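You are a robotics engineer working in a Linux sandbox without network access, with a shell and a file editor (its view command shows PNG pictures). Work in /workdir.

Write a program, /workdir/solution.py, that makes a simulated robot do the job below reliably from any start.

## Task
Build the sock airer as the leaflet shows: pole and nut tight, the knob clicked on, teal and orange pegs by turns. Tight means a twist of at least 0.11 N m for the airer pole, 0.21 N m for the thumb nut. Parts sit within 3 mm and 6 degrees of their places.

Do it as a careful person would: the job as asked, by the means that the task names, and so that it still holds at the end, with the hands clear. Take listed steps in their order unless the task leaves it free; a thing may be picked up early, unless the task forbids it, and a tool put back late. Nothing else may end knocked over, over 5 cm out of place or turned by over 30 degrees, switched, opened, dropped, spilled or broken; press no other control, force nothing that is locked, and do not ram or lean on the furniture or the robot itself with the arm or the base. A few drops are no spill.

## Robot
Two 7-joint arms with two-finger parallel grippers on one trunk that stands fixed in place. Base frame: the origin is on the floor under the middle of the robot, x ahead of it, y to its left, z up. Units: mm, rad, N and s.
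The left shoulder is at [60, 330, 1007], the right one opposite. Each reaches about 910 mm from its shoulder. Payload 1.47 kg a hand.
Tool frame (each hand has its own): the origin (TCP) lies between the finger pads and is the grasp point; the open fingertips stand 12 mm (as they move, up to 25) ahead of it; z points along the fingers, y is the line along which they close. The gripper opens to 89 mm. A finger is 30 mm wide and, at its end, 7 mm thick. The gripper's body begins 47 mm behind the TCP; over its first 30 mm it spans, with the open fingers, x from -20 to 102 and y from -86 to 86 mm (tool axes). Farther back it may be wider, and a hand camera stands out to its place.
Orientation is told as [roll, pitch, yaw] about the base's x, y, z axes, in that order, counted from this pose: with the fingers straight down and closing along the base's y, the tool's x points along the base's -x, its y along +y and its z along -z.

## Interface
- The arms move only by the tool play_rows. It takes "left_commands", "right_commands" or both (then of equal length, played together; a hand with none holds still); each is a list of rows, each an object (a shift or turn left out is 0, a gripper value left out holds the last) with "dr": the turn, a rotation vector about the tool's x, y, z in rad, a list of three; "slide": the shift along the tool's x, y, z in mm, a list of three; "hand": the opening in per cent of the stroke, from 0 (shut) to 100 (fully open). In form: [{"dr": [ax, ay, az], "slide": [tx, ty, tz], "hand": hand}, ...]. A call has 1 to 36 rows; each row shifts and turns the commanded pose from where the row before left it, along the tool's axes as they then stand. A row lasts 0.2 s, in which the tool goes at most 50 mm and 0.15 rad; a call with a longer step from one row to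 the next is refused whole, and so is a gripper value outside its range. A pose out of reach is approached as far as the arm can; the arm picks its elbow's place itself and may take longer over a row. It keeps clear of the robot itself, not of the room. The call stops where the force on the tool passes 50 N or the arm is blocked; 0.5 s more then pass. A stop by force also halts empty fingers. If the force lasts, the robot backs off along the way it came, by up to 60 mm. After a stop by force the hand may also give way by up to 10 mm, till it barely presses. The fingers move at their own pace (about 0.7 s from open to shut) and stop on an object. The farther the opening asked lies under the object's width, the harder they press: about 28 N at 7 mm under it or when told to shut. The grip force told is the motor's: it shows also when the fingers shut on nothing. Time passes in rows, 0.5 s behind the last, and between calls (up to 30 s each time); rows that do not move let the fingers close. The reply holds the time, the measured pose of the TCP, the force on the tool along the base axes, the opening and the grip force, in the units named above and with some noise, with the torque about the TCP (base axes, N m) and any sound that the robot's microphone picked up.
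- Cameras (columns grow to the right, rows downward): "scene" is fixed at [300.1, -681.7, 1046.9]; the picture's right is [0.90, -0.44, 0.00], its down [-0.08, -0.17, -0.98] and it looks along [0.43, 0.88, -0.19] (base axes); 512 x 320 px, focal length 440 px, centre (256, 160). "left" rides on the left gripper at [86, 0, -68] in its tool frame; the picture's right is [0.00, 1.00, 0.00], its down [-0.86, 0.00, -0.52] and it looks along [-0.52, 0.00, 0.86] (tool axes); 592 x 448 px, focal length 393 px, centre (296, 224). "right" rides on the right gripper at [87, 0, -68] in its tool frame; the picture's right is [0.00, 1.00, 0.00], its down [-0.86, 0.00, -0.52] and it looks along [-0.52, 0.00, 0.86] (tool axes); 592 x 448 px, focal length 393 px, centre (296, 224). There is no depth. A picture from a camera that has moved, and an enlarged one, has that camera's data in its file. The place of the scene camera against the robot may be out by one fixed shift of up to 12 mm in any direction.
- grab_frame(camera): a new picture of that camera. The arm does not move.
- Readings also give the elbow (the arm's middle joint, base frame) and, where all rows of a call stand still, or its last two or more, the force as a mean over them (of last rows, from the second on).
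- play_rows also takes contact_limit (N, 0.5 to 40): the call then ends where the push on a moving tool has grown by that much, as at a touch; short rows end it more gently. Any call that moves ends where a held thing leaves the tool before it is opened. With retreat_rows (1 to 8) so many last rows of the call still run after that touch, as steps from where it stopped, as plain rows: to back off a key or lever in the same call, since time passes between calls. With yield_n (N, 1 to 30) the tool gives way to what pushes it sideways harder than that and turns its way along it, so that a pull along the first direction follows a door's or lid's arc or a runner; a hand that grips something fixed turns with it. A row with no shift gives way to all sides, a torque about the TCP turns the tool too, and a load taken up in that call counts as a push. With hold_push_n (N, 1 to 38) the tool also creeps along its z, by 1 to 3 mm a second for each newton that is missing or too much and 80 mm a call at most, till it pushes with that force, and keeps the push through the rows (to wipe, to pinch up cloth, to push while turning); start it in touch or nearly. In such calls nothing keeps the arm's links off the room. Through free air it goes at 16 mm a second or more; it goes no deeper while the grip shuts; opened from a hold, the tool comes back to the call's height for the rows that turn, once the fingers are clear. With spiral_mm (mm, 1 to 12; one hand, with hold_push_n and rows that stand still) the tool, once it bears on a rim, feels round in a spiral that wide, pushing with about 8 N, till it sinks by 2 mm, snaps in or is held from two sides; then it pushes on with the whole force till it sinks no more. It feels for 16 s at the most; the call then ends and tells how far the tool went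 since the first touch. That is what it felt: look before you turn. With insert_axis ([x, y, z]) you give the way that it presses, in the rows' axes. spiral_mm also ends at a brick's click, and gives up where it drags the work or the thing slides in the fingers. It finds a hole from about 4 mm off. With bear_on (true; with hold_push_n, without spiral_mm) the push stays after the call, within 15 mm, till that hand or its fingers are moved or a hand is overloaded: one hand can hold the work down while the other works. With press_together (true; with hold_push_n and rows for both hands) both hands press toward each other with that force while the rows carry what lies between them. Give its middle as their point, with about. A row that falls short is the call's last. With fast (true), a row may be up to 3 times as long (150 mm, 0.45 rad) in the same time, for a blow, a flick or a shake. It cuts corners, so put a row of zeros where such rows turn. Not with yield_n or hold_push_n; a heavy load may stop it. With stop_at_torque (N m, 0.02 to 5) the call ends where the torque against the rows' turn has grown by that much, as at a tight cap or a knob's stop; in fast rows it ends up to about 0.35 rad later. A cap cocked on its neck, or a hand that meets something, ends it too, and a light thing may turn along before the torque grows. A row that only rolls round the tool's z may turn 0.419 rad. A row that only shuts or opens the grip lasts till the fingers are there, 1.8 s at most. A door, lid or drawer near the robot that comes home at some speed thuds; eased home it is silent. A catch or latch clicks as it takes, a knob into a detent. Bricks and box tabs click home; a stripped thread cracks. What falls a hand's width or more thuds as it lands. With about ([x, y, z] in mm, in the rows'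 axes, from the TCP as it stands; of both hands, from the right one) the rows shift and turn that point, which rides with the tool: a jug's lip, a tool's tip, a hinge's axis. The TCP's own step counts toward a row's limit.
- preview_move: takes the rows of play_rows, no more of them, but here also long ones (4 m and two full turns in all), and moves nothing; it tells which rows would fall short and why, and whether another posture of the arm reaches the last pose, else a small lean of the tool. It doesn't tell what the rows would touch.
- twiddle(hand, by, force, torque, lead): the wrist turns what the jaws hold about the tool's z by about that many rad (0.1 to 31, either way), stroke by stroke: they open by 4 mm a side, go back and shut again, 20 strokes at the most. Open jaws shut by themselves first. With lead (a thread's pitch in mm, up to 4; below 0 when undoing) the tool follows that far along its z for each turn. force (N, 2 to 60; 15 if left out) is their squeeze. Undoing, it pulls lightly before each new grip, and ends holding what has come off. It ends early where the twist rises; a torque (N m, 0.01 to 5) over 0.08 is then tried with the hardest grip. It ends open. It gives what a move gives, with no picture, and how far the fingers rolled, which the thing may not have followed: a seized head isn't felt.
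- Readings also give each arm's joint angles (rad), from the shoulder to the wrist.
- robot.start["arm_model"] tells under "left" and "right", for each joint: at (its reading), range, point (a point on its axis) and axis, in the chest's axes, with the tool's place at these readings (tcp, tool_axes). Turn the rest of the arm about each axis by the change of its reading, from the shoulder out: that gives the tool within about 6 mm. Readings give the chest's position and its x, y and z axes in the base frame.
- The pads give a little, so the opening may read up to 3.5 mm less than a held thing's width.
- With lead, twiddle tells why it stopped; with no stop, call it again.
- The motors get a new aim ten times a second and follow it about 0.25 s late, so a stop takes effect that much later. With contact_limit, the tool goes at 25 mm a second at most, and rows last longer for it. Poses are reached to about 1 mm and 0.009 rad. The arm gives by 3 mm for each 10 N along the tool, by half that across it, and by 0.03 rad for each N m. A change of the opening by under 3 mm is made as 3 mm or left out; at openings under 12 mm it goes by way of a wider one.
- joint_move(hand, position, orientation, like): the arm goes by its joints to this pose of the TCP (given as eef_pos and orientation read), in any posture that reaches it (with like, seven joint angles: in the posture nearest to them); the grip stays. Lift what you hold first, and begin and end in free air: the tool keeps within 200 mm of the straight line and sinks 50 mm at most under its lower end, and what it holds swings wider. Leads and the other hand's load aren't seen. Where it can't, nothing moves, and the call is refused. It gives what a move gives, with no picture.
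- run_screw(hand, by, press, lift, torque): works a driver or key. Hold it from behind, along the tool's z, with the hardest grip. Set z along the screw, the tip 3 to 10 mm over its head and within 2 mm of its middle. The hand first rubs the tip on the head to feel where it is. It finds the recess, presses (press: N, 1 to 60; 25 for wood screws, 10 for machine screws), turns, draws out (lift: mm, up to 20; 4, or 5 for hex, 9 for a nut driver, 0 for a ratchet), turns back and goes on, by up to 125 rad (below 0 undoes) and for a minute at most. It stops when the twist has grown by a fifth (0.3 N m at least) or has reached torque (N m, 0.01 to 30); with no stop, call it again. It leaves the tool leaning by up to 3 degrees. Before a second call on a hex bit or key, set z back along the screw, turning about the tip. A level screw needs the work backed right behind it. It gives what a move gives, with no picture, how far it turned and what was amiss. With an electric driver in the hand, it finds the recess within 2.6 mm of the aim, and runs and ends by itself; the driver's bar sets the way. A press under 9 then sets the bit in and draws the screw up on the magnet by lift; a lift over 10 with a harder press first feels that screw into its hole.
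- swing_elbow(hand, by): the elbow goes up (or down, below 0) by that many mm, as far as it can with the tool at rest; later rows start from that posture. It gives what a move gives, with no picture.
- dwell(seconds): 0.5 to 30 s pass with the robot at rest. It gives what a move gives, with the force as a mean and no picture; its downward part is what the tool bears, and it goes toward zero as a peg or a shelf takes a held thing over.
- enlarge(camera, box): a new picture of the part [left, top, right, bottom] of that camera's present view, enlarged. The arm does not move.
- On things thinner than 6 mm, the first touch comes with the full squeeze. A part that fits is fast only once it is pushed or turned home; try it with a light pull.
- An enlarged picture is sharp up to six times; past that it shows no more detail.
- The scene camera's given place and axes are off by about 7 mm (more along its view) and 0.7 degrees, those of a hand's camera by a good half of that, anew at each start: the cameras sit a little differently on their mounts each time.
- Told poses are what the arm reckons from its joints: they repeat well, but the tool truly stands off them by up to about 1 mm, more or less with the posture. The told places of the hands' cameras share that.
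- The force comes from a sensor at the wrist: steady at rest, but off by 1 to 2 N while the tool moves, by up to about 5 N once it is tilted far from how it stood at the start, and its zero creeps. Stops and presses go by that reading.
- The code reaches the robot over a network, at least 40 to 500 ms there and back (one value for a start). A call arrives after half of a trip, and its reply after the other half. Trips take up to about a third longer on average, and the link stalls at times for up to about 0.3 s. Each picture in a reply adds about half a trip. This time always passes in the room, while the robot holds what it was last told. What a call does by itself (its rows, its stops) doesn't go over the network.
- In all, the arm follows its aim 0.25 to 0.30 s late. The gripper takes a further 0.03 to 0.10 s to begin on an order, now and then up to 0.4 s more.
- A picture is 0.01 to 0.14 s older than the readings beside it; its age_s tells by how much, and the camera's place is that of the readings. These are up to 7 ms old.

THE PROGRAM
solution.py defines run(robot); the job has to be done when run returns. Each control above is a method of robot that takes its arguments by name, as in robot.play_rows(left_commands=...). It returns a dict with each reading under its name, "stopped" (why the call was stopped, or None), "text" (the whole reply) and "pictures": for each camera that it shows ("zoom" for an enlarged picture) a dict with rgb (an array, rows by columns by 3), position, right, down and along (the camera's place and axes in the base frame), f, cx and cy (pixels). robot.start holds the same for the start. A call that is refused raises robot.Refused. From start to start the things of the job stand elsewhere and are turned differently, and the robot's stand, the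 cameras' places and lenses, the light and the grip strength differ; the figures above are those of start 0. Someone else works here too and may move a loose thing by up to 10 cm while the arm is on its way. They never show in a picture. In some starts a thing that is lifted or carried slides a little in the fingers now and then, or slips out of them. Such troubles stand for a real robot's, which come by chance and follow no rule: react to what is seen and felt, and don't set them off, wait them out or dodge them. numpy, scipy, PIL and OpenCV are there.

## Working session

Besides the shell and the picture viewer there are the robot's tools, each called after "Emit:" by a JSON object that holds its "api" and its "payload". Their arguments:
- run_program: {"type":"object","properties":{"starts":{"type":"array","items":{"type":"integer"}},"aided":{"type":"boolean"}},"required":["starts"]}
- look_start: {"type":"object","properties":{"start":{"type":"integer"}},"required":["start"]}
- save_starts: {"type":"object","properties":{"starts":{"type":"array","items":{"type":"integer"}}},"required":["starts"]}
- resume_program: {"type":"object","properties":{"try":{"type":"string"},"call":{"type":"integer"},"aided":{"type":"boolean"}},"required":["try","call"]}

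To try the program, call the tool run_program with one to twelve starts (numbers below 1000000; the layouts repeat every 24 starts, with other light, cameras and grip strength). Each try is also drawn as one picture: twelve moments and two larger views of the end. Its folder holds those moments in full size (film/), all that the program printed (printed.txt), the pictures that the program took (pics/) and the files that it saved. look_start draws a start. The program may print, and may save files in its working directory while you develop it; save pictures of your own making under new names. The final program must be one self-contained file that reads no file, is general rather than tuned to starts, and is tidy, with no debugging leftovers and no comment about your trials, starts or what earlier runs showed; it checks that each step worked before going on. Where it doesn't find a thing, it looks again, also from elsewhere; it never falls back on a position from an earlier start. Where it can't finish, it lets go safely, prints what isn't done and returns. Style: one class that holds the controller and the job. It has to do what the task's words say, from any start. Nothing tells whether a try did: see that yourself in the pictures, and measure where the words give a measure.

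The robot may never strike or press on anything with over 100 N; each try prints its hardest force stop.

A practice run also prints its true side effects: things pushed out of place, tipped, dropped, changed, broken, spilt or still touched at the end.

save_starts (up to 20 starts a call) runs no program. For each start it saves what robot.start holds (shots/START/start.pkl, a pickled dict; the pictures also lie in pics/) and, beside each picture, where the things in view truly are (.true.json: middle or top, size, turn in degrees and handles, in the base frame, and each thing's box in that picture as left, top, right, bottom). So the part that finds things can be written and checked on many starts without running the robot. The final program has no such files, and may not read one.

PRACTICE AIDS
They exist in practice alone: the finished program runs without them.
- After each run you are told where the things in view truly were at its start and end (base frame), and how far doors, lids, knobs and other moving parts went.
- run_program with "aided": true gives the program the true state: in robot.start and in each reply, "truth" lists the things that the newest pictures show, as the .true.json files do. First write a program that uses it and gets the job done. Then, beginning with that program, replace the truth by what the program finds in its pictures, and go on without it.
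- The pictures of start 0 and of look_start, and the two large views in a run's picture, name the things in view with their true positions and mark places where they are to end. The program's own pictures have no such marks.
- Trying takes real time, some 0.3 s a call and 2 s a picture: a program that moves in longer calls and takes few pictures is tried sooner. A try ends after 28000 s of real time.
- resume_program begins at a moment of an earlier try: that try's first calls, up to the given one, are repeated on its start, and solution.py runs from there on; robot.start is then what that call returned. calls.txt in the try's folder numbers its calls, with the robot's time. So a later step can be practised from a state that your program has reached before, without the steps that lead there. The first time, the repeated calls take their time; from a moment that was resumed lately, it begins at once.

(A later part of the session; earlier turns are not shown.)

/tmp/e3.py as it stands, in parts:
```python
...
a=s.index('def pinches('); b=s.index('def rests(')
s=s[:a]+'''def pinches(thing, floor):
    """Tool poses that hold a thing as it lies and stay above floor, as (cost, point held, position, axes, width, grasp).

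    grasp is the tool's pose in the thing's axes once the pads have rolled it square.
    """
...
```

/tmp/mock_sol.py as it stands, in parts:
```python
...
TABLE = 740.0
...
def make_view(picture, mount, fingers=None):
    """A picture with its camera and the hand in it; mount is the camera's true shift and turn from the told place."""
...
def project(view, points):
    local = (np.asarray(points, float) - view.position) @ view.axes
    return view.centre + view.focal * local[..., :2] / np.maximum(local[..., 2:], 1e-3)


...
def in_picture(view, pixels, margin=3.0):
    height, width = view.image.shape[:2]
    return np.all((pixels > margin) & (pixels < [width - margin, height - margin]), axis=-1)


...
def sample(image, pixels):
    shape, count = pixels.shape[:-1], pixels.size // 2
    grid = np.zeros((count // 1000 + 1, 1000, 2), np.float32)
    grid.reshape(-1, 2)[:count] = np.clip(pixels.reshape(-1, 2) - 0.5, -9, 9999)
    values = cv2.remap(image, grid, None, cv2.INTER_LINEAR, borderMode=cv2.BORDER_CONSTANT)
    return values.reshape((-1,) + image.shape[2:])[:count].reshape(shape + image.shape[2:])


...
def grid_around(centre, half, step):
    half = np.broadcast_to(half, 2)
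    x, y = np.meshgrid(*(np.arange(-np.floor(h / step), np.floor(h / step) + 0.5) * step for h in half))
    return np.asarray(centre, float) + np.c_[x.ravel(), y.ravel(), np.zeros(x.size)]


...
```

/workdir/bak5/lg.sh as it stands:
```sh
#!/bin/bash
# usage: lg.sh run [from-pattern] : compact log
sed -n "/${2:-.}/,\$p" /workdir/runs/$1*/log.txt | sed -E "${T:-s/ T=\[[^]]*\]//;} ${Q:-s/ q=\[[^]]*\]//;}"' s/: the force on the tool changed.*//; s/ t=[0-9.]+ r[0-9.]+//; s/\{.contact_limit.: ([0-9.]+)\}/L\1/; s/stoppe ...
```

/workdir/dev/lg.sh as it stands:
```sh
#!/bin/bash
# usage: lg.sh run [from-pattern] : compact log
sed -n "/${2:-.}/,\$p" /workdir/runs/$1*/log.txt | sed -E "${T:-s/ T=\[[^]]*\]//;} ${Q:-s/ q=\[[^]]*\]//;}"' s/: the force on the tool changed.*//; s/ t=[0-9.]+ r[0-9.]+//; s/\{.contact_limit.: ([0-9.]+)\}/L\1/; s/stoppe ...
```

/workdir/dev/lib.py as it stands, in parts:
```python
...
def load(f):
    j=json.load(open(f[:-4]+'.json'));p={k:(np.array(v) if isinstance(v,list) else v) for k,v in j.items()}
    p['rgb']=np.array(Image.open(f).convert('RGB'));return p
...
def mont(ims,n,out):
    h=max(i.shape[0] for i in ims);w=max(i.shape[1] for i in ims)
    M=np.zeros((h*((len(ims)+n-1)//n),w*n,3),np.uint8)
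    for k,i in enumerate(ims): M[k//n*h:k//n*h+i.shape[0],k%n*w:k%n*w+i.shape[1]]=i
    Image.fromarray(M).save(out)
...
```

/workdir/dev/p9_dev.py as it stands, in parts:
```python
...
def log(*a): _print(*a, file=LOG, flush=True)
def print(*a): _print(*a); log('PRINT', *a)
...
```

Emit:
{"api": "run_program", "payload": {"starts": [100,101,102,103,104,105,106,107]}}

```text
start 100: the program ran to its end; ended at 1719 s after 655 calls; force stops 0; side effects: none; picture: runs/034_start100/film.png
truly, at the start (base frame, mm): airer foot middle [714.0, 235.0, 756.0], turned -98.0 degrees; bearing bush middle [824.0, -127.0, 753.0], turned -96.0 degrees; airer hub middle [660.0, 47.0, 752.0], turned -112.0 degrees; airer arm middle [573.0, 493.0, 762.0], turned -95.0 degrees; dolly peg middle [644.0, -147.0, 781.0], turned -58.0 degrees; airer arm middle [615.0, 489.0, 762.0], turned -95.0 degrees; dolly peg middle [665.0, -181.0, 781.0], turned -58.0 degrees; airer arm middle [657.0, 485.0, 762.0], turned -95.0 degrees; dolly peg middle [686.0, -215.0, 781.0], turned -58.0 degrees; airer arm middle [699.0, 482.0, 762.0], turned -95.0 degrees; dolly peg middle [678.0, -126.0, 781.0], turned -58.0 degrees; airer arm middle [741.0, 478.0, 762.0], turned -95.0 degrees; dolly peg middle [699.0, -160.0, 781.0], turned -58.0 degrees; airer arm middle [783.0, 474.0, 762.0], turned -95.0 degrees; dolly peg middle [720.0, -194.0, 781.0], turned -58.0 degrees; clamp disc middle [831.0, -62.0, 753.0], turned -96.0 degrees
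truly, at the end (base frame, mm): airer foot middle [601.0, 211.0, 756.0], turned -102.0 degrees; bearing bush middle [601.0, 211.0, 868.0], turned -105.0 degrees; airer hub middle [601.0, 211.0, 885.0], turned -107.0 degrees; airer arm middle [647.0, 158.0, 894.0], turned -50.0 degrees; dolly peg middle [523.0, 295.0, 890.0], turned -23.0 degrees; airer arm middle [578.0, 145.0, 894.0], turned -110.0 degrees; dolly peg middle [675.0, 124.0, 889.0], turned -54.0 degrees; airer arm middle [622.0, 278.0, 895.0], turned 72.0 degrees; dolly peg middle [563.0, 103.0, 889.0], turned -2.0 degrees; airer arm middle [553.0, 263.0, 895.0], turned 133.0 degrees; dolly peg middle [635.0, 320.0, 891.0], turned -74.0 degrees; airer arm middle [532.0, 195.0, 894.0], turned -167.0 degrees; dolly peg middle [712.0, 236.0, 890.0], turned -29.0 degrees; airer arm middle [669.0, 227.0, 895.0], turned 13.0 degrees; dolly peg middle [489.0, 186.0, 889.0], turned 176.0 degrees; clamp disc middle [601.0, 210.0, 914.0], turned -113.0 degrees
Setback while trying to fit the bush: the fingers missed the bush.
Setback while trying to fit the pegs: the orange peg slipped out of the fingers.
Setback while trying to fit the pegs: the orange peg slipped out of the fingers.
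real 1535 cpu 70

start 101: the program ran to its end; ended at 1284 s after 489 calls; force stops 0; side effects: none; picture: runs/034_start101/film.png
truly, at the start (base frame, mm): airer foot middle [716.0, 162.0, 756.0], turned -60.0 degrees; bearing bush middle [778.0, -68.0, 753.0], turned -91.0 degrees; airer hub middle [688.0, 2.0, 752.0], turned -73.0 degrees; airer arm middle [582.0, 464.0, 762.0], turned -68.0 degrees; dolly peg middle [629.0, -99.0, 781.0], turned -66.0 degrees; airer arm middle [621.0, 479.0, 762.0], turned -68.0 degrees; dolly peg middle [645.0, -135.0, 781.0], turned -66.0 degrees; airer arm middle [660.0, 495.0, 762.0], turned -68.0 degrees; dolly peg middle [661.0, -172.0, 781.0], turned -66.0 degrees; airer arm middle [699.0, 510.0, 762.0], turned -68.0 degrees; dolly peg middle [665.0, -83.0, 781.0], turned -66.0 degrees; airer arm middle [738.0, 526.0, 762.0], turned -68.0 degrees; dolly peg middle [682.0, -119.0, 781.0], turned -66.0 degrees; airer arm middle [777.0, 541.0, 762.0], turned -68.0 degrees; dolly peg middle [698.0, -156.0, 781.0], turned -66.0 degrees; clamp disc middle [779.0, -3.0, 753.0], turned -91.0 degrees
truly, at the end (base frame, mm): airer foot middle [612.0, 181.0, 756.0], turned -61.0 degrees; airer hub middle [611.0, 181.0, 885.0], turned 18.0 degrees; airer arm middle [596.0, 112.0, 894.0], turned -102.0 degrees; dolly peg middle [721.0, 215.0, 890.0], turned -82.0 degrees; airer arm middle [626.0, 250.0, 895.0], turned 78.0 degrees; dolly peg middle [696.0, 104.0, 889.0], turned -46.0 degrees; airer arm middle [663.0, 134.0, 894.0], turned -42.0 degrees; dolly peg middle [586.0, 68.0, 889.0], turned -49.0 degrees; airer arm middle [559.0, 228.0, 895.0], turned 138.0 degrees; dolly peg middle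 [634.0, 293.0, 891.0], turned -77.0 degrees; airer arm middle [544.0, 159.0, 894.0], turned -163.0 degrees; dolly peg middle [526.0, 258.0, 890.0], turned -25.0 degrees; airer arm middle [678.0, 202.0, 895.0], turned 17.0 degrees; dolly peg middle [502.0, 146.0, 889.0], turned -43.0 degrees; clamp disc middle [611.0, 181.0, 914.0], turned -88.0 degrees; airer pole middle [612.0, 181.0, 851.0], turned -61.0 degrees
Setback while trying to place the foot: the foot slipped out of the fingers.
real 1225 cpu 42

start 102: the program ran to its end; ended at 1304 s after 466 calls; force stops 0; side effects: airer arm5 on the floor; picture: runs/034_start102/film.png
truly, at the start (base frame, mm): airer foot middle [731.0, 236.0, 756.0], turned -85.0 degrees; bearing bush middle [854.0, -93.0, 753.0], turned -80.0 degrees; airer hub middle [659.0, -7.0, 752.0], turned -122.0 degrees; airer arm middle [585.0, 486.0, 762.0], turned -78.0 degrees; dolly peg middle [666.0, -128.0, 781.0], turned -87.0 degrees; airer arm middle [626.0, 494.0, 762.0], turned -78.0 degrees; dolly peg middle [667.0, -168.0, 781.0], turned -87.0 degrees; airer arm middle [668.0, 503.0, 762.0], turned -78.0 degrees; dolly peg middle [669.0, -208.0, 781.0], turned -87.0 degrees; airer arm middle [709.0, 511.0, 762.0], turned -78.0 degrees; dolly peg middle [706.0, -126.0, 781.0], turned -87.0 degrees; airer arm middle [750.0, 519.0, 762.0], turned -78.0 degrees; dolly peg middle [707.0, -166.0, 781.0], turned -87.0 degrees; airer arm middle [791.0, 528.0, 762.0], turned -78.0 degrees; dolly peg middle [709.0, -206.0, 781.0], turned -87.0 degrees; clamp disc middle [843.0, -29.0, 753.0], turned -80.0 degrees
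truly, at the end (base frame, mm): airer foot middle [590.0, 221.0, 756.0], turned -88.0 degrees; bearing bush middle [590.0, 221.0, 868.0], turned -59.0 degrees; airer hub middle [591.0, 221.0, 885.0], turned -102.0 degrees; airer arm middle [576.0, 152.0, 892.0], turned -102.0 degrees; dolly peg middle [666.0, -128.0, 781.0], turned -87.0 degrees; airer arm middle [606.0, 290.0, 892.0], turned 78.0 degrees; dolly peg middle [667.0, -168.0, 781.0], turned -87.0 degrees; airer arm middle [643.0, 174.0, 892.0], turned -42.0 degrees; dolly peg middle [669.0, -208.0, 781.0], turned -87.0 degrees; airer arm middle [539.0, 268.0, 892.0], turned 138.0 degrees; dolly peg middle [706.0, -126.0, 781.0], turned -87.0 degrees; airer arm middle [524.0, 199.0, 892.0], turned -162.0 degrees; dolly peg middle [707.0, -166.0, 781.0], turned -87.0 degrees; dolly peg middle [709.0, -206.0, 781.0], turned -87.0 degrees; clamp disc middle [843.0, -29.0, 753.0], turned -80.0 degrees; airer pole middle [590.0, 221.0, 851.0], turned -46.0 degrees
Setback while trying to fit the arms: the arm slipped out of the fingers.
Setback while trying to fit the arms: the arm slipped out of the fingers.
Setback while trying to fit the arms: no loose arm is to be seen.
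Setback while trying to fit the arms: no loose arm is to be seen.
Setback while trying to fit the arms: no loose arm is to be seen.
Setback while trying to fit the arms: no loose arm is to be seen.
FAILED fit the arms
real 1097 cpu 166

start 103: the program ran to its end; ended at 1475 s after 505 calls; force stops 0; side effects: none; picture: runs/034_start103/film.png
truly, at the start (base frame, mm): airer foot middle [732.0, 170.0, 756.0], turned -96.0 degrees; bearing bush middle [791.0, -39.0, 753.0], turned -86.0 degrees; airer hub middle [666.0, 16.0, 752.0], turned -127.0 degrees; airer arm middle [585.0, 434.0, 762.0], turned -79.0 degrees; dolly peg middle [639.0, -110.0, 781.0], turned -72.0 degrees; airer arm middle [626.0, 443.0, 762.0], turned -79.0 degrees; dolly peg middle [651.0, -149.0, 781.0], turned -72.0 degrees; airer arm middle [667.0, 451.0, 762.0], turned -79.0 degrees; dolly peg middle [663.0, -187.0, 781.0], turned -72.0 degrees; airer arm middle [708.0, 459.0, 762.0], turned -79.0 degrees; dolly peg middle [677.0, -98.0, 781.0], turned -72.0 degrees; airer arm middle [750.0, 467.0, 762.0], turned -79.0 degrees; dolly peg middle [689.0, -136.0, 781.0], turned -72.0 degrees; airer arm middle [791.0, 475.0, 762.0], turned -79.0 degrees; dolly peg middle [701.0, -174.0, 781.0], turned -72.0 degrees; clamp disc middle [786.0, 25.0, 753.0], turned -86.0 degrees
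truly, at the end (base frame, mm): airer foot middle [612.0, 200.0, 756.0], turned -96.0 degrees; bearing bush middle [612.0, 200.0, 868.0], turned -104.0 degrees; airer hub middle [612.0, 200.0, 885.0], turned -101.0 degrees; airer arm middle [598.0, 131.0, 894.0], turned -102.0 degrees; dolly peg middle [526.0, 276.0, 889.0], turned -68.0 degrees; airer arm middle [627.0, 268.0, 894.0], turned 77.0 degrees; dolly peg middle [503.0, 164.0, 889.0], turned -38.0 degrees; airer arm middle [665.0, 153.0, 894.0], turned -41.0 degrees; dolly peg middle [590.0, 86.0, 889.0], turned -21.0 degrees; airer arm middle [560.0, 247.0, 894.0], turned 138.0 degrees; dolly peg middle [636.0, 312.0, 889.0], turned -66.0 degrees; airer arm middle [545.0, 178.0, 894.0], turned -162.0 degrees; dolly peg middle [721.0, 237.0, 890.0], turned -35.0 degrees; airer arm middle [679.0, 222.0, 895.0], turned 19.0 degrees; dolly peg middle [698.0, 124.0, 889.0], turned -60.0 degrees; clamp disc middle [611.0, 200.0, 914.0], turned -107.0 degrees
Setback while trying to find the parts: the left camera's views of the hub don't agree.
real 1365 cpu 46

start 104: the program ran to its end; ended at 1282 s after 484 calls; force stops 0; side effects: none; picture: runs/034_start104/film.png
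truly, at the start (base frame, mm): airer foot middle [734.0, 227.0, 756.0], turned -85.0 degrees; bearing bush middle [851.0, -39.0, 753.0], turned -89.0 degrees; airer hub middle [697.0, -14.0, 752.0], turned -62.0 degrees; airer arm middle [561.0, 484.0, 762.0], turned -68.0 degrees; dolly peg middle [677.0, -145.0, 781.0], turned -70.0 degrees; airer arm middle [600.0, 500.0, 762.0], turned -68.0 degrees; dolly peg middle [691.0, -183.0, 781.0], turned -70.0 degrees; airer arm middle [639.0, 515.0, 762.0], turned -68.0 degrees; dolly peg middle [704.0, -221.0, 781.0], turned -70.0 degrees; airer arm middle [678.0, 531.0, 762.0], turned -68.0 degrees; dolly peg middle [715.0, -132.0, 781.0], turned -70.0 degrees; airer arm middle [717.0, 547.0, 762.0], turned -68.0 degrees; dolly peg middle [728.0, -170.0, 781.0], turned -70.0 degrees; airer arm middle [756.0, 562.0, 762.0], turned -68.0 degrees; dolly peg middle [742.0, -207.0, 781.0], turned -70.0 degrees; clamp disc middle [850.0, 26.0, 753.0], turned -89.0 degrees
truly, at the end (base frame, mm): airer foot middle [591.0, 230.0, 756.0], turned -87.0 degrees; airer hub middle [591.0, 230.0, 885.0], turned -38.0 degrees; airer arm middle [581.0, 160.0, 894.0], turned -98.0 degrees; dolly peg middle [699.0, 271.0, 890.0], turned -4.0 degrees; airer arm middle [601.0, 299.0, 895.0], turned 81.0 degrees; dolly peg middle [608.0, 344.0, 890.0], turned -13.0 degrees; airer arm middle [646.0, 186.0, 894.0], turned -38.0 degrees; dolly peg middle [574.0, 115.0, 889.0], turned 12.0 degrees; airer arm middle [536.0, 274.0, 894.0], turned 141.0 degrees; dolly peg middle [682.0, 158.0, 889.0], turned -33.0 degrees; airer arm middle [526.0, 204.0, 894.0], turned -158.0 degrees; dolly peg middle [502.0, 302.0, 890.0], turned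 -20.0 degrees; airer arm middle [657.0, 255.0, 894.0], turned 21.0 degrees; dolly peg middle [484.0, 187.0, 889.0], turned -74.0 degrees; clamp disc middle [591.0, 230.0, 914.0], turned -91.0 degrees; airer pole middle [591.0, 230.0, 851.0], turned -56.0 degrees
Setback while trying to fit the bush: the fingers met something at the bush.
real 1225 cpu 39

start 105: the program ran to its end; ended at 1250 s after 461 calls; force stops 0; side effects: none; picture: runs/034_start105/film.png
truly, at the start (base frame, mm): airer foot middle [715.0, 234.0, 756.0], turned -76.0 degrees; bearing bush middle [828.0, 17.0, 753.0], turned -81.0 degrees; airer hub middle [594.0, 45.0, 752.0], turned -95.0 degrees; airer arm middle [575.0, 432.0, 762.0], turned -91.0 degrees; dolly peg middle [634.0, -130.0, 781.0], turned -61.0 degrees; airer arm middle [617.0, 432.0, 762.0], turned -91.0 degrees; dolly peg middle [653.0, -165.0, 781.0], turned -61.0 degrees; airer arm middle [659.0, 431.0, 762.0], turned -91.0 degrees; dolly peg middle [672.0, -200.0, 781.0], turned -61.0 degrees; airer arm middle [701.0, 430.0, 762.0], turned -91.0 degrees; dolly peg middle [669.0, -111.0, 781.0], turned -61.0 degrees; airer arm middle [743.0, 430.0, 762.0], turned -91.0 degrees; dolly peg middle [688.0, -146.0, 781.0], turned -61.0 degrees; airer arm middle [785.0, 429.0, 762.0], turned -91.0 degrees; dolly peg middle [708.0, -181.0, 781.0], turned -61.0 degrees; clamp disc middle [818.0, 81.0, 753.0], turned -81.0 degrees
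truly, at the end (base frame, mm): airer foot middle [581.0, 250.0, 756.0], turned -76.0 degrees; bearing bush middle [581.0, 250.0, 868.0], turned -73.0 degrees; airer hub middle [581.0, 250.0, 885.0], turned -97.0 degrees; airer arm middle [572.0, 180.0, 894.0], turned -97.0 degrees; dolly peg middle [490.0, 319.0, 888.0], turned -15.0 degrees; airer arm middle [589.0, 320.0, 895.0], turned 83.0 degrees; dolly peg middle [672.0, 181.0, 889.0], turned -36.0 degrees; airer arm middle [516.0, 223.0, 894.0], turned -157.0 degrees; dolly peg middle [567.0, 136.0, 889.0], turned -41.0 degrees; airer arm middle [645.0, 277.0, 895.0], turned 23.0 degrees; dolly peg middle [595.0, 364.0, 891.0], turned -56.0 degrees; airer arm middle [637.0, 207.0, 894.0], turned -37.0 degrees; dolly peg middle [686.0, 295.0, 890.0], turned -9.0 degrees; airer arm middle [525.0, 292.0, 894.0], turned 143.0 degrees; dolly peg middle [475.0, 205.0, 889.0], turned -40.0 degrees; clamp disc middle [581.0, 250.0, 914.0], turned -82.0 degrees
real 1324 cpu 29

start 106: the program ran to its end; ended at 1272 s after 455 calls; force stops 0; side effects: none; picture: runs/034_start106/film.png
truly, at the start (base frame, mm): airer foot middle [711.0, 163.0, 756.0], turned -63.0 degrees; bearing bush middle [796.0, -61.0, 753.0], turned -81.0 degrees; airer hub middle [678.0, -20.0, 752.0], turned -84.0 degrees; airer arm middle [583.0, 402.0, 762.0], turned -58.0 degrees; dolly peg middle [654.0, -116.0, 781.0], turned -90.0 degrees; airer arm middle [619.0, 424.0, 762.0], turned -58.0 degrees; dolly peg middle [653.0, -156.0, 781.0], turned -90.0 degrees; airer arm middle [654.0, 446.0, 762.0], turned -58.0 degrees; dolly peg middle [653.0, -196.0, 781.0], turned -90.0 degrees; airer arm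 middle [690.0, 468.0, 762.0], turned -58.0 degrees; dolly peg middle [694.0, -116.0, 781.0], turned -90.0 degrees; airer arm middle [726.0, 490.0, 762.0], turned -58.0 degrees; dolly peg middle [693.0, -156.0, 781.0], turned -90.0 degrees; airer arm middle [762.0, 512.0, 762.0], turned -58.0 degrees; dolly peg middle [693.0, -196.0, 781.0], turned -90.0 degrees; clamp disc middle [786.0, 4.0, 753.0], turned -81.0 degrees
truly, at the end (base frame, mm): airer foot middle [589.0, 221.0, 756.0], turned -59.0 degrees; bearing bush middle [589.0, 221.0, 868.0], turned -89.0 degrees; airer hub middle [589.0, 221.0, 885.0], turned -100.0 degrees; airer arm middle [576.0, 151.0, 894.0], turned -100.0 degrees; dolly peg middle [654.0, -116.0, 781.0], turned -90.0 degrees; airer arm middle [601.0, 290.0, 895.0], turned 80.0 degrees; dolly peg middle [653.0, -156.0, 781.0], turned -90.0 degrees; airer arm middle [643.0, 175.0, 895.0], turned -40.0 degrees; dolly peg middle [653.0, -196.0, 781.0], turned -90.0 degrees; airer arm middle [535.0, 266.0, 895.0], turned 140.0 degrees; dolly peg middle [694.0, -116.0, 781.0], turned -90.0 degrees; airer arm middle [523.0, 197.0, 894.0], turned -160.0 degrees; dolly peg middle [693.0, -156.0, 781.0], turned -90.0 degrees; airer arm middle [655.0, 245.0, 896.0], turned 20.0 degrees; clamp disc middle [589.0, 221.0, 914.0], turned -85.0 degrees; airer pole middle [589.0, 221.0, 851.0], turned -52.0 degrees
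Setback while trying to click on the knob: the knob doesn't click on.
Setback while trying to click on the knob: the knob doesn't click on.
Setback while trying to click on the knob: the knob doesn't click on.
Setback while trying to click on the knob: the knob doesn't click on.
Setback while trying to click on the knob: the knob doesn't click on.
Setback while trying to click on the knob: the knob doesn't click on.
FAILED click on the knob
real 1251 cpu 37

start 107: the program ran to its end; ended at 3688 s after 1332 calls; force stops 0; side effects: none; picture: runs/034_start107/film.png
truly, at the start (base frame, mm): airer foot middle [753.0, 167.0, 756.0], turned -56.0 degrees; bearing bush middle [819.0, -58.0, 753.0], turned -100.0 degrees; airer hub middle [631.0, -17.0, 752.0], turned -63.0 degrees; airer arm middle [532.0, 341.0, 762.0], turned -83.0 degrees; dolly peg middle [688.0, -101.0, 781.0], turned -119.0 degrees; airer arm middle [574.0, 346.0, 762.0], turned -83.0 degrees; dolly peg middle [669.0, -136.0, 781.0], turned -119.0 degrees; airer arm middle [616.0, 352.0, 762.0], turned -83.0 degrees; dolly peg middle [650.0, -171.0, 781.0], turned -119.0 degrees; airer arm middle [657.0, 357.0, 762.0], turned -83.0 degrees; dolly peg middle [723.0, -120.0, 781.0], turned -119.0 degrees; airer arm middle [699.0, 362.0, 762.0], turned -83.0 degrees; dolly peg middle [704.0, -155.0, 781.0], turned -119.0 degrees; airer arm middle [741.0, 368.0, 762.0], turned -83.0 degrees; dolly peg middle [685.0, -190.0, 781.0], turned -119.0 degrees; clamp disc middle [831.0, 6.0, 753.0], turned -100.0 degrees
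truly, at the end (base frame, mm): airer foot middle [600.0, 160.0, 756.0], turned -61.0 degrees; airer hub middle [600.0, 160.0, 885.0], turned -48.0 degrees; airer arm middle [647.0, 108.0, 892.0], turned -48.0 degrees; dolly peg middle [688.0, -101.0, 781.0], turned -119.0 degrees; airer arm middle [622.0, 227.0, 892.0], turned 72.0 degrees; dolly peg middle [669.0, -136.0, 781.0], turned -119.0 degrees; airer arm middle [553.0, 213.0, 892.0], turned 132.0 degrees; dolly peg middle [650.0, -171.0, 781.0], turned -119.0 degrees; airer arm middle [578.0, 93.0, 892.0], turned -108.0 degrees; dolly peg middle [723.0, -120.0, 781.0], turned -119.0 degrees; airer arm middle [699.0, 362.0, 762.0], turned -83.0 degrees; dolly peg middle [704.0, -155.0, 781.0], turned -119.0 degrees; airer arm middle [741.0, 368.0, 762.0], turned -83.0 degrees; dolly peg middle [685.0, -190.0, 781.0], turned -119.0 degrees; clamp disc middle [830.0, 6.0, 753.0], turned -100.0 degrees; airer pole middle [600.0, 160.0, 851.0], turned -69.0 degrees
Setback while trying to find the parts: the left camera's views of the hub don't agree.
Setback while trying to find the parts: the left camera's views of the hub don't agree.
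Setback while trying to find the parts: the left camera's views of the hub don't agree.
Setback while trying to place the foot: the foot slipped out of the fingers.
Setback while trying to place the foot: the foot slipped out of the fingers.
Setback while trying to fit the arms: no loose arm is to be seen.
Setback while trying to fit the arms: no loose arm is to be seen.
Setback while trying to fit the arms: no loose arm is to be seen.
Setback while trying to fit the arms: no loose arm is to be seen.
Setback while trying to fit the arms: no loose arm is to be seen.
Setback while trying to fit the arms: no loose arm is to be seen.
Setback while trying to fit the arms: no loose arm is to be seen.
Setback while trying to fit the arms: no loose arm is to be seen.
Setback while trying to fit the arms: no loose arm is to be seen.
Setback while trying to fit the arms: no loose arm is to be seen.
Setback while trying to fit the arms: no loose arm is to be seen.
FAILED fit the arms
real 2632 cpu 527
```

```bash
cd /workdir && W=230 dev/lg.sh 034_start106 'STEP click' | head -32
```

```text
STEP click on the knob
 TAKE left knob loose [528. -94. 740.] 0.3
#313 play_21 l p=[525.5, -92.9, 850.8] F=[-1.1, 0.4, -0.1] w=88.8 
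 FIT #314 knob sup=0.95 at [528.07 -96.22 740. ] d=[ 0.07 -2.22 0. ] turn=[0. 0. 0.] z=[0. 0.]
#315 play_1 l p=[525.7, -92.9, 851.1] F=[-1.2, 0.3, -0.3] w=38.8 
#316 play_5 l p=[527.1, -95.5, 800.4] F=[-1.1, 0.0, -0.2] w=38.8 
#317 play_9 l p=[526.8, -94.9, 776.6] F=[-1.0, 0.2, -0.1] w=38.8 L5.0 
#318 play_1 l p=[526.8, -94.9, 776.5] F=[-1.2, 0.2, -0.1] w=24.0 
#319 play_5 l p=[527.1, -94.6, 804.3] F=[-1.2, 0.3, -0.4] w=24.0 held=[528.37 -95.92 767.8 ] 
#320 play_25 l p=[557.8, 227.0, 990.2] F=[-0.7, 0.4, -0.8] w=24.0 held=[559.47 226.78 953.69] 
 FIT #322 knob sup=0.91 at [559.83 226.98 953.67] d=[0.35 0.3 0.08] turn=[-0.85 12.37 -0.94] z=[14.89 -6.53]
 FIT #323 nut sup=0.75 at [589.7 220.89 919. ] d=[-0.09 0.16 0. ] turn=[0. 0. 0.] z=[0. 0.]
#324 play_2 l p=[587.4, 220.9, 989.7] F=[-0.7, 0.3, -0.6] w=24.0 held=[589.82 220.9 953.29] 
#325 play_3 l p=[587.5, 221.1, 984.2] F=[-0.6, 0.4, -0.5] w=24.0 held=[589.99 221.08 947.8 ] 
#326 play_10 l p=[587.5, 221.2, 972.1] F=[-1.0, 0.3, 2.3] w=24.0 held=[590.03 221.18 935.7 ] L6.0 
#327 play_1 l p=[587.6, 221.2, 968.9] F=[-0.8, 0.2, -0.5] w=33.6 
#328 play_4 l p=[587.5, 221.2, 998.7] F=[-0.9, 0.3, -0.7] w=33.6 
#329 play_8 l p=[588.8, 221.3, 1009.6] F=[-0.7, -0.1, 0.6] w=0.0 
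#330 play_3 l p=[590.0, 220.1, 1000.4] F=[-1.0, 0.0, 0.6] w=0.0 
#331 play_3 l p=[589.5, 221.4, 1000.3] F=[-0.9, -0.1, 0.6] w=0.0 
#332 play_11 l p=[590.0, 221.0, 990.4] F=[-1.1, 0.0, 1.5] w=0.0 L4.0 stop 10
#333 play_13 l p=[592.6, 220.6, 988.9] F=[-2.5, 0.7, 19.7] w=0.0 {'hold_push_n': 20.0} 
#334 play_13 l p=[593.5, 219.8, 988.8] F=[-4.8, 0.9, 30.3] w=0.0 {'hold_push_n': 30.0} 
#335 play_13 l p=[593.8, 220.0, 988.7] F=[-5.9, 1.1, 37.0] w=0.0 {'hold_push_n': 38.0} 
#336 play_4 l p=[590.4, 221.6, 1010.0] F=[-1.0, 0.0, 0.7] w=0.0 
PRINT Setback while trying to click on the knob: the knob doesn't click on.
RECOVER 
#337 play_1 l p=[590.5, 221.5, 1010.3] F=[-0.8, 0.2, 0.7] w=10.0 
#338 play_4 l p=[590.5, 220.8, 1050.4] F=[-0.9, 0.1, 0.3] w=10.0 
#339 play_15 l p=[539.5, 560.1, 1080.4] F=[-0.8, 0.1, 0.1] w=10.0 
#340 play_15 l p=[537.5, 241.8, 1086.3] F=[-0.5, 0.6, -1.5] w=88.8 
 INSPECT [589.7 220.89 740. ] [('arm', 19), ('arm', 79), ('arm', 139), ('arm', -161), ('arm', -101), ('arm', -41)]
```

```bash
cd /workdir && grep -E "MOUNT|PRINT|STEP" runs/034_start107/log.txt | head -16 | cut -c1-150; grep -E "STOCK" runs/034_start107/log.txt | sed -E "s/array//g; s/\('(teal|oran|knob|nut|disc|bush|pole|foot|hub)', [-0-9, ]+\),? ?//g" | uniq | head -14 | cut -c1-330
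```

```text
STEP find the parts
   MOUNT [ 0.9  -1.   -0.49] [ 2.01  3.69 -7.94] 0.05635175737843355
PRINT Setback while trying to find the parts: the left camera's views of the hub don't agree.
PRINT Setback while trying to find the parts: the left camera's views of the hub don't agree.
PRINT Setback while trying to find the parts: the left camera's views of the hub don't agree.
   MOUNT [ 1.39 -0.2   0.29] [-4.3   1.94 -0.18] 0.09773708365764835
STEP place the foot
PRINT Setback while trying to place the foot: the foot slipped out of the fingers.
PRINT Setback while trying to place the foot: the foot slipped out of the fingers.
STEP screw on the pole
STEP fit the bush
STEP fit the hub
STEP fit the arms
PRINT Setback while trying to fit the arms: no loose arm is to be seen.
PRINT Setback while trying to fit the arms: no loose arm is to be seen.
PRINT Setback while trying to fit the arms: no loose arm is to be seen.
   STOCK [] [('arm', 652, 410), ('arm', 528, 394), ('arm', 610, 404), ] missing ['arm']
   STOCK [] [('arm', 652, 410), ('arm', 528, 394), ('arm', 610, 404)] missing ['arm']
   STOCK [] [('arm', 528, 394), ] missing ['arm']
   STOCK [] [('arm', 528, 394)] missing ['arm']
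   STOCK [] [('arm', 528, 394), ] missing ['arm']
   STOCK [] [('arm', 528, 394)] missing ['arm']
   STOCK [] [('arm', 652, 410), ('arm', 528, 394), ('arm', 610, 404), ] missing ['arm']
   STOCK [] [('arm', 652, 410), ('arm', 528, 394), ('arm', 610, 404)] missing ['arm']
   STOCK [] [('arm', 610, 404), ('arm', 528, 394), ('arm', 652, 410), ] missing ['arm']
   STOCK [] [('arm', 610, 404), ('arm', 528, 394), ('arm', 652, 410)] missing ['arm']
   STOCK [] [] missing ['arm']
   STOCK [] [('arm', 526, 392), ('arm', 650, 408), ('arm', 610, 402), ('arm', 564, 398), ] missing ['arm']
   STOCK [] [('arm', 526, 392), ('arm', 650, 408), ('arm', 610, 402), ('arm', 564, 398)] missing ['arm']
   STOCK [] [('arm', 526, 392), ('arm', 612, 404), ('arm', 648, 410)] missing ['arm']
```

```bash
cd /workdir && grep -E "^#32[5-7] " runs/034_start106/log.txt | cut -c1-260 | sed -E 's/q=\[[^]]*\]//'; for r in runs/034_start10[01345] runs/033_start6[4578] runs/028_*; do awk '/STEP click/{f=1} /STEP fit the pegs/{f=0} f' $r/log.txt | grep -E "contact_limit.: [46].0|hold_push" | sed -E 's/.* p=\[[^,]*, [^,]*, ([0-9.]+)\] F=\[[^,]*, [^,]*, ([-0-9.]+)\].*\{.([a-z_]+).: ([0-9.]+)\}(.{0,13}).*/\1 F\2 L\4\5;/' | tr '\n' ' ' | cut -c1-200; echo " ${r:5}"; done
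```

```text
#325 t=974.3 r0.9 play_3 l p=[587.5, 221.1, 984.2] F=[-0.6, 0.4, -0.5] T=[-0.06, -0.09, 0.0] w=24.0  held=[589.99 221.08 947.8 ]  
#326 t=977.0 r3.7 play_10 l p=[587.5, 221.2, 972.1] F=[-1.0, 0.3, 2.3] T=[-0.06, -0.09, 0.01] w=24.0  held=[590.03 221.18 935.7 ] {'contact_limit': 6.0} 
#327 t=978.1 r1.6 play_1 l p=[587.6, 221.2, 968.9] F=[-0.8, 0.2, -0.5] T=[-0.05, -0.12, 0.01] w=33.6    
971.9 F0.9 L6.0 stopped in r; 989.9 F0.9 L4.0 stopped in r; 988.2 F20.8 L20.0 heard: snap; 
 034_start100
971.4 F3.5 L6.0 ; 990.2 F0.2 L4.0 stopped in r; 988.6 F19.8 L20.0 heard: snap; 
 034_start101
972.1 F5.5 L6.0 ; 990.8 F1.7 L4.0 stopped in r; 989.3 F20.4 L20.0 heard: snap; 
 034_start103
972.0 F1.1 L6.0 stopped in r; 990.1 F1.2 L4.0 stopped in r; 988.7 F19.3 L20.0 heard: snap; 
 034_start104
971.6 F3.8 L6.0 ; 990.2 F0.3 L4.0 stopped in r; 988.8 F20.6 L20.0 heard: snap; 
 034_start105
971.4 F4.3 L6.0 ; 989.5 F1.1 L4.0 stopped in r; 988.1 F20.1 L20.0 heard: snap; 
 033_start64
972.0 F4.4 L6.0 ; 990.2 F0.2 L4.0 stopped in r; 988.7 F19.3 L20.0 heard: snap; 
 033_start65
972.2 F4.8 L6.0 ; 990.4 F0.6 L4.0 stopped in r; 988.9 F19.5 L20.0 heard: snap; 
 033_start67
971.7 F2.6 L6.0 ; 990.2 F0.3 L4.0 stopped in r; 988.6 F19.1 L20.0 heard: snap; 
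 033_start68
971.6 F3.8 L6.0 ; 990.0 F0.1 L4.0 stopped in r; 988.5 F20.0 L20.0 heard: snap; 
 028_start28
972.7 F5.1 L6.0 ; 990.1 F1.9 L4.0 stopped in r; 988.6 F20.4 L20.0 heard: snap; 
 028_start29
972.1 F3.8 L6.0 ; 989.2 F0.6 L4.0 stopped in r; 987.5 F19.5 L20.0 heard: snap; 
 028_start30
973.1 F4.6 L6.0 ; 990.1 F1.2 L4.0 stopped in r; 988.4 F19.9 L20.0 heard: snap; 
 028_start31
972.4 F5.0 L6.0 ; 989.7 F1.0 L4.0 stopped in r; 988.0 F21.2 L20.0 heard: snap; 
 028_start32
972.0 F1.4 L6.0 hardest pres; 990.2 F0.6 L4.0 hardest pres; 988.7 F19.3 L20.0 heard: snap ; 
 028_start33
971.8 F3.5 L6.0 ; 990.1 F1.1 L4.0 stopped in r; 988.6 F19.6 L20.0 heard: snap; 
 028_start34
971.2 F4.2 L6.0 ; 990.3 F1.2 L4.0 stopped in r; 988.8 F20.2 L20.0 heard: snap; 
 028_start35
 028_start36
971.3 F4.4 L6.0 ; 989.9 F0.5 L4.0 stopped in r; 988.4 F20.0 L20.0 heard: snap; 
 028_start37
972.3 F4.4 L6.0 ; 990.6 F0.7 L4.0 stopped in r; 989.0 F20.3 L20.0 heard: snap; 
 028_start38
 028_start39
```

```bash
cd /workdir && grep -c snap runs/034_start106/log.txt; grep -E "heard" runs/034_start106/log.txt | sed -E 's/ t=.*heard/ heard/' | cut -c1-100; grep -E "hold_push" runs/034_start106/log.txt | sed -E 's/ q=\[[^]]*\]//; s/ t=[0-9.]+ r[0-9.]+//' | cut -c1-140 | tail -6; grep twidd runs/034_start106/log.txt | sed -E 's/ q=\[[^]]*\]//; s/ t=[0-9.]+ r[0-9.]+//' | cut -c1-330; grep twidd runs/034_start105/log.txt | sed -E 's/ q=\[[^]]*\]//; s/ t=[0-9.]+ r[0-9.]+//' | cut -c1-330; ls runs/034_start106/film
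```

```text
0
#426 play_13 l p=[592.4, 220.4, 988.7] F=[-2.6, 1.1, 20.1] T=[-0.05, 0.0, 0.01] w=0.0  {'hold_push_n': 20.0} 
#427 play_13 l p=[593.3, 219.7, 989.0] F=[-4.8, 0.4, 30.4] T=[-0.08, 0.07, 0.02] w=0.0  {'hold_push_n': 30.0} 
#428 play_13 l p=[593.4, 219.5, 989.0] F=[-6.0, 1.4, 37.1] T=[-0.01, 0.15, 0.01] w=0.0  {'hold_push_n': 38.0} 
#449 play_13 l p=[592.6, 220.3, 988.8] F=[-2.3, 1.5, 20.1] T=[-0.06, 0.02, 0.01] w=0.0  {'hold_push_n': 20.0} 
#450 play_13 l p=[593.5, 220.0, 988.8] F=[-3.6, 1.7, 29.3] T=[-0.04, 0.11, 0.01] w=0.0  {'hold_push_n': 30.0} 
#451 play_13 l p=[593.7, 219.5, 988.7] F=[-8.2, 3.0, 37.8] T=[-0.01, 0.2, 0.01] w=0.0  {'hold_push_n': 38.0} 
#91 twidd0 l p=[588.4, 219.7, 927.0] F=[-0.3, 0.0, -0.2] T=[0.0, -0.03, 0.0] w=16.0  {'by': 25.0, 'torque': 0.06} fingers rolled: 17.61 strokes: 8 stopped: the twist at the wrist rose to the torque asked for
#305 twidd0 l p=[589.2, 221.5, 951.3] F=[-0.7, 0.3, 0.8] T=[-0.05, -0.08, 0.02] w=45.2  {'by': 25.0, 'torque': 0.29} fingers rolled: 18.5 strokes: 7
#306 twidd0 l p=[588.8, 221.1, 947.6] F=[-0.8, 0.1, 0.8] T=[-0.03, -0.09, 0.01] w=44.8  {'by': 25.0, 'torque': 0.29} fingers rolled: 15.708 strokes: 6
#307 twidd0 l p=[588.9, 221.1, 948.1] F=[-1.0, 0.0, 0.6] T=[-0.01, -0.13, 0.01] w=45.2  {'by': 25.0, 'torque': 0.29} fingers rolled: 3.91 strokes: 4 stopped: the twist at the wrist rose to the torque asked for
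#93 twidd0 l p=[580.9, 249.8, 925.2] F=[-0.5, -0.4, 0.6] T=[0.07, -0.05, -0.01] w=16.1  {'by': 25.0, 'torque': 0.06} fingers rolled: 17.593 strokes: 8 stopped: the twist at the wrist rose to the torque asked for
#311 twidd0 l p=[581.6, 249.9, 951.7] F=[-0.4, 0.3, -0.3] T=[-0.04, -0.05, -0.04] w=44.4  {'by': 25.0, 'torque': 0.29} fingers rolled: 18.5 strokes: 7
#312 twidd0 l p=[581.1, 249.6, 948.6] F=[0.1, 0.2, -0.7] T=[-0.02, 0.02, -0.03] w=44.4  {'by': 25.0, 'torque': 0.29} fingers rolled: 15.708 strokes: 6
#313 twidd0 l p=[580.9, 249.6, 948.4] F=[-0.3, 0.0, -0.8] T=[0.01, -0.03, -0.04] w=44.4  {'by': 25.0, 'torque': 0.29} fingers rolled: 4.119 strokes: 4 stopped: the twist at the wrist rose to the torque asked for
00_0s.png
01_50s.png
02_81s.png
03_121s.png
04_155s.png
05_218s.png
06_355s.png
07_510s.png
08_637s.png
09_950s.png
10_1113s.png
11_1272s.png
```

```bash
cd /workdir && ls runs/034_start107/pics | grep png | head -14 | tr '\n' ' '; python3 -c "
exec(open('dev/lib.py').read())
fs=sorted(glob.glob('runs/034_start107/pics/*png'),key=lambda f:int(os.path.basename(f).split('_')[0]))
L=[f for f in fs if 'left' in f]; print(L[:5])
mont([np.array(Image.open(f).convert('RGB')) for f in L[1:3]],2,'/tmp/a.png')"; grep -E "FIT|MOUNT" runs/034_start107/log.txt | sed -n 6,24p | cut -c1-90; grep -B6 "foot slipped" runs/034_start107/log.txt runs/034_start101/log.txt | grep -E "^[^ ]*#" | sed -E 's/^runs.034_//; s/ q=\[[^]]*\]//; s/ T=\[[^]]*\]//; s/ t=[0-9.]+ r[0-9.]+//' | cut -c1-200
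```

```text
000_left.png 000_right.png 000_scene.png 005_left.png 008_left.png 012_right.png 014_right.png 017_right.png 019_right.png 023_left.png 026_left.png 031_zoom.png 034_zoom.png 038_zoom.png ['runs/034_start107/pics/000_left.png', 'runs/034_start107/pics/005_left.png', 'runs/034_start107/pics/008_left.png', 'runs/034_start107/pics/023_left.png', 'runs/034_start107/pics/026_left.png']
   MOUNT [ 0.9  -1.   -0.49] [ 2.01  3.69 -7.94] 0.05635175737843355
   FIT #41 hub sup=1.00 at [633.74 -14.74 740.93] d=[0.74 0.76 0.93] turn=[  2.27  -3.62 -
   FIT #44 hub sup=1.00 at [633.21 -14.93 740.48] d=[0.21 0.57 0.48] turn=[  2.58  -1.79 -
   FIT #103 hub sup=1.00 at [633.37 -14.77 740.44] d=[0.37 1.23 0.44] turn=[  3.2   -2.94 
   FIT #106 hub sup=1.00 at [630.9  -14.39 739.09] d=[ 0.9  -1.39 -0.91] turn=[  6.1    0.
   FIT #164 hub sup=0.99 at [630.68 -14.35 739.18] d=[ 0.68 -1.35 -0.82] turn=[  6.02   0.
   FIT #217 hub sup=1.00 at [633.55 -14.91 740.65] d=[ 0.05 -0.41  0.65] turn=[  2.5   -3.
   FIT #220 hub sup=1.00 at [633.31 -15.04 740.38] d=[-0.19 -0.54  0.38] turn=[  1.96  -3.
   FIT #223 hub sup=1.00 at [630.85 -14.37 739.23] d=[ 0.35  0.13 -0.77] turn=[  5.81   0.
   FIT #227 hub sup=1.00 at [632.91 -17.51 740.85] d=[-0.59 -0.01  0.85] turn=[-4.46 -1.97
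   MOUNT [ 1.39 -0.2   0.29] [-4.3   1.94 -0.18] 0.09773708365764835
   FIT #252 nut sup=0.89 at [522.02 107.49 740.  ] d=[ 0.02 -0.51  0.  ] turn=[0. 0. 0.] z
   FIT #263 foot sup=0.92 at [753.5  167.28 740.  ] d=[-0.5  -0.72  0.  ] turn=[0. 0. 0.] 
   FIT #425 foot sup=0.87 at [695.95 161.64 740.  ] d=[-0.05 -0.36  0.  ] turn=[0. 0. 0.] 
   FIT #585 foot sup=0.89 at [652.85 160.99 740.  ] d=[ 0.85 -1.01  0.  ] turn=[0. 0. 0.] 
   FIT #599 pole sup=0.98 at [ 808.61 -121.47  748.  ] d=[0.61 0.53 0.  ] turn=[0. 0. 0.] 
   FIT #607 pole sup=0.87 at [523.34  90.33 779.93] d=[ 0.52 -0.24 -1.06] turn=[ 0.98 -4.1
   FIT #608 foot sup=0.85 at [599.8  160.85 740.  ] d=[-0.23  0.08  0.  ] turn=[0. 0. 0.] 
   FIT #618 pole sup=0.92 at [599.96 160.98 761.5 ] d=[0.17 0.13 0.  ] turn=[0. 0. 0.] z=[
start107/log.txt-#264 play_1 l p=[752.6, 168.0, 863.9] F=[-0.3, -1.0, 0.0] w=36.4   
start107/log.txt-#265 play_5 l p=[753.1, 167.3, 807.4] F=[-0.1, -0.8, 0.1] w=36.4   
start107/log.txt-#266 play_7 l p=[752.7, 167.6, 788.4] F=[-0.2, -0.9, -0.4] w=36.0  {'contact_limit': 5.0} 
start107/log.txt-#267 play_1 l p=[752.9, 167.5, 788.8] F=[0.1, -1.0, 0.2] w=7.2   
start107/log.txt-#268 play_3 l p=[751.8, 167.6, 795.1] F=[-0.6, -0.6, -14.3] w=7.2 held=[752.08 167.55 746.3 ]  
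start107/log.txt-#269 play_12 l p=[649.2, 156.2, 805.8] F=[-0.5, -0.8, -0.8] w=0.0   stopped in row 8 (left hand): the held thing left the tool; the commanded pose is now the measured one
start107/log.txt-#426 play_1 l p=[696.3, 161.7, 861.1] F=[-0.2, -0.4, -0.2] w=36.4   
start107/log.txt-#427 play_5 l p=[696.3, 161.5, 805.1] F=[0.0, -0.5, -0.2] w=36.4   
start107/log.txt-#428 play_7 l p=[696.0, 160.9, 785.3] F=[-0.2, -0.5, -0.3] w=36.4  {'contact_limit': 5.0} 
start107/log.txt-#429 play_1 l p=[696.6, 161.3, 785.5] F=[-0.6, -0.6, -0.2] w=7.2   
start107/log.txt-#430 play_3 l p=[694.5, 162.2, 793.5] F=[-0.8, -0.6, -14.2] w=7.2 held=[693.65 162.68 748.  ]  
start107/log.txt-#431 play_9 l p=[607.8, 159.2, 802.5] F=[-0.5, -0.5, -0.8] w=0.0   stopped in row 7 (left hand): the held thing left the tool; the commanded pose is now the measured one
start101/log.txt-#69 play_1 l p=[716.0, 161.7, 861.1] F=[0.1, 0.3, 0.3] w=35.5   
start101/log.txt-#70 play_5 l p=[715.5, 161.3, 805.4] F=[-0.1, 0.3, 0.3] w=35.5   
start101/log.txt-#71 play_7 l p=[716.2, 161.3, 785.9] F=[0.0, 0.1, 0.4] w=35.5  {'contact_limit': 5.0} 
start101/log.txt-#72 play_1 l p=[716.2, 161.2, 786.0] F=[-0.4, 0.3, 0.2] w=7.0   
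start101/log.txt-#73 play_3 l p=[714.6, 161.9, 792.9] F=[-0.8, 0.8, -14.0] w=7.0 held=[713.75 162.18 746.91]  
start101/log.txt-#74 play_10 l p=[641.3, 173.9, 802.2] F=[0.0, 0.4, -0.5] w=0.0   stopped in row 7 (left hand): the held thing left the tool; the commanded pose is now the measured one
```

View /tmp/a.png

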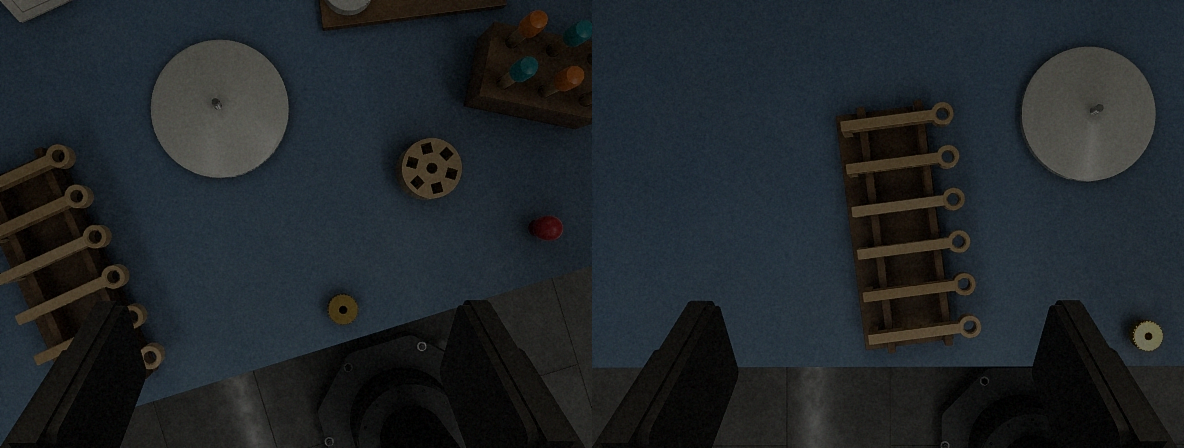

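```bash
cd /workdir && grep -l "foot slipped" runs/*/log.txt | tr '\n' ' '; grep -l "STEP place the foot" runs/*/log.txt | wc -l; cat > dev/texp.py <<'E'
exec(open('/workdir/dev/lib.py').read())
seen={}
for f in sorted(glob.glob('/workdir/runs/*/pics/000_left.png')+glob.glob('/workdir/runs/*/pics/000_right.png')+glob.glob('/workdir/shots/*/pics/000_left.png')+glob.glob('/workdir/shots/*/pics/000_right.png')):
    key=(int(re.findall(r'(\d+)/pics',f)[0]),f[-6])
    if key in seen: continue
    v=make_view(load(f),np.zeros(6))
    px=project(v,grid_around((720,100,TABLE),(200,400),10)); px=px[in_picture(v,px)]
    if len(px)<20: seen[key]=(0,0,0,0,len(px)); continue
    c=np.median(sample(v.image,px),0); seen[key]=(*c,np.percentile(v.image[...,1],99.5),len(px))
A=np.array(list(seen.values())); K=list(seen)
print(len(A),np.percentile(A,[0,5,25,50,75,95,100],axis=0).round().T)
for i in list(np.argsort(A[:,1])[:10])+list(np.argsort(A[:,1])[-4:]): print(K[i],A[i].round(),end='; ')
print(); r=np.log(A[:,0]/A[:,1]); b=np.log(A[:,2]/A[:,1]); print(np.nanpercentile(r,[0,5,50,95,100]).round(2),np.nanpercentile(b,[0,5,50,95,100]).round(2))
E
python3 dev/texp.py 2>/dev/null; ls shots | tr '\n' ' '
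```

```text
runs/034_start101/log.txt runs/034_start107/log.txt 50
146 [[  31.   74.   88.  101.  110.  124.  148.]
 [  40.   85.  101.  118.  128.  142.  156.]
 [  48.   96.  116.  133.  149.  164.  174.]
 [  86.  154.  194.  217.  234.  255.  255.]
 [ 243. 1318. 1983. 2443. 2928. 3205. 3245.]]
(107, 'f') [  31.   40.   48.   86. 3182.]; (42, 'h') [ 69.  71.  69. 198. 243.]; (21, 'h') [  61.   74.   91.  121. 1374.]; (2, 'f') [  63.   75.   92.  162. 2839.]; (105, 'h') [  66.   75.   90.  193. 2120.]; (2, 'h') [  70.   82.   99.  187. 2050.]; (64, 'f') [  72.   83.   94.  172. 2583.]; (65, 'h') [  74.   83.  100.  139. 1309.]; (24, 'h') [  81.   89.  103.  148. 1566.]; (53, 'h') [  75.   89.  110.  186. 2148.]; (81, 'f') [ 124.  148.  172.  255. 3224.]; (48, 'h') [ 128.  150.  167.  254. 1913.]; (36, 'f') [ 130.  152.  174.  254. 3228.]; (19, 'f') [ 148.  156.  174.  255. 2990.]; 
[-0.27 -0.24 -0.15 -0.04  0.1 ] [-0.11  0.04  0.14  0.2   0.25]
0 1 10 11 12 13 14 15 16 17 18 19 2 20 21 22 23 3 4 5 6 7 8 9 
```

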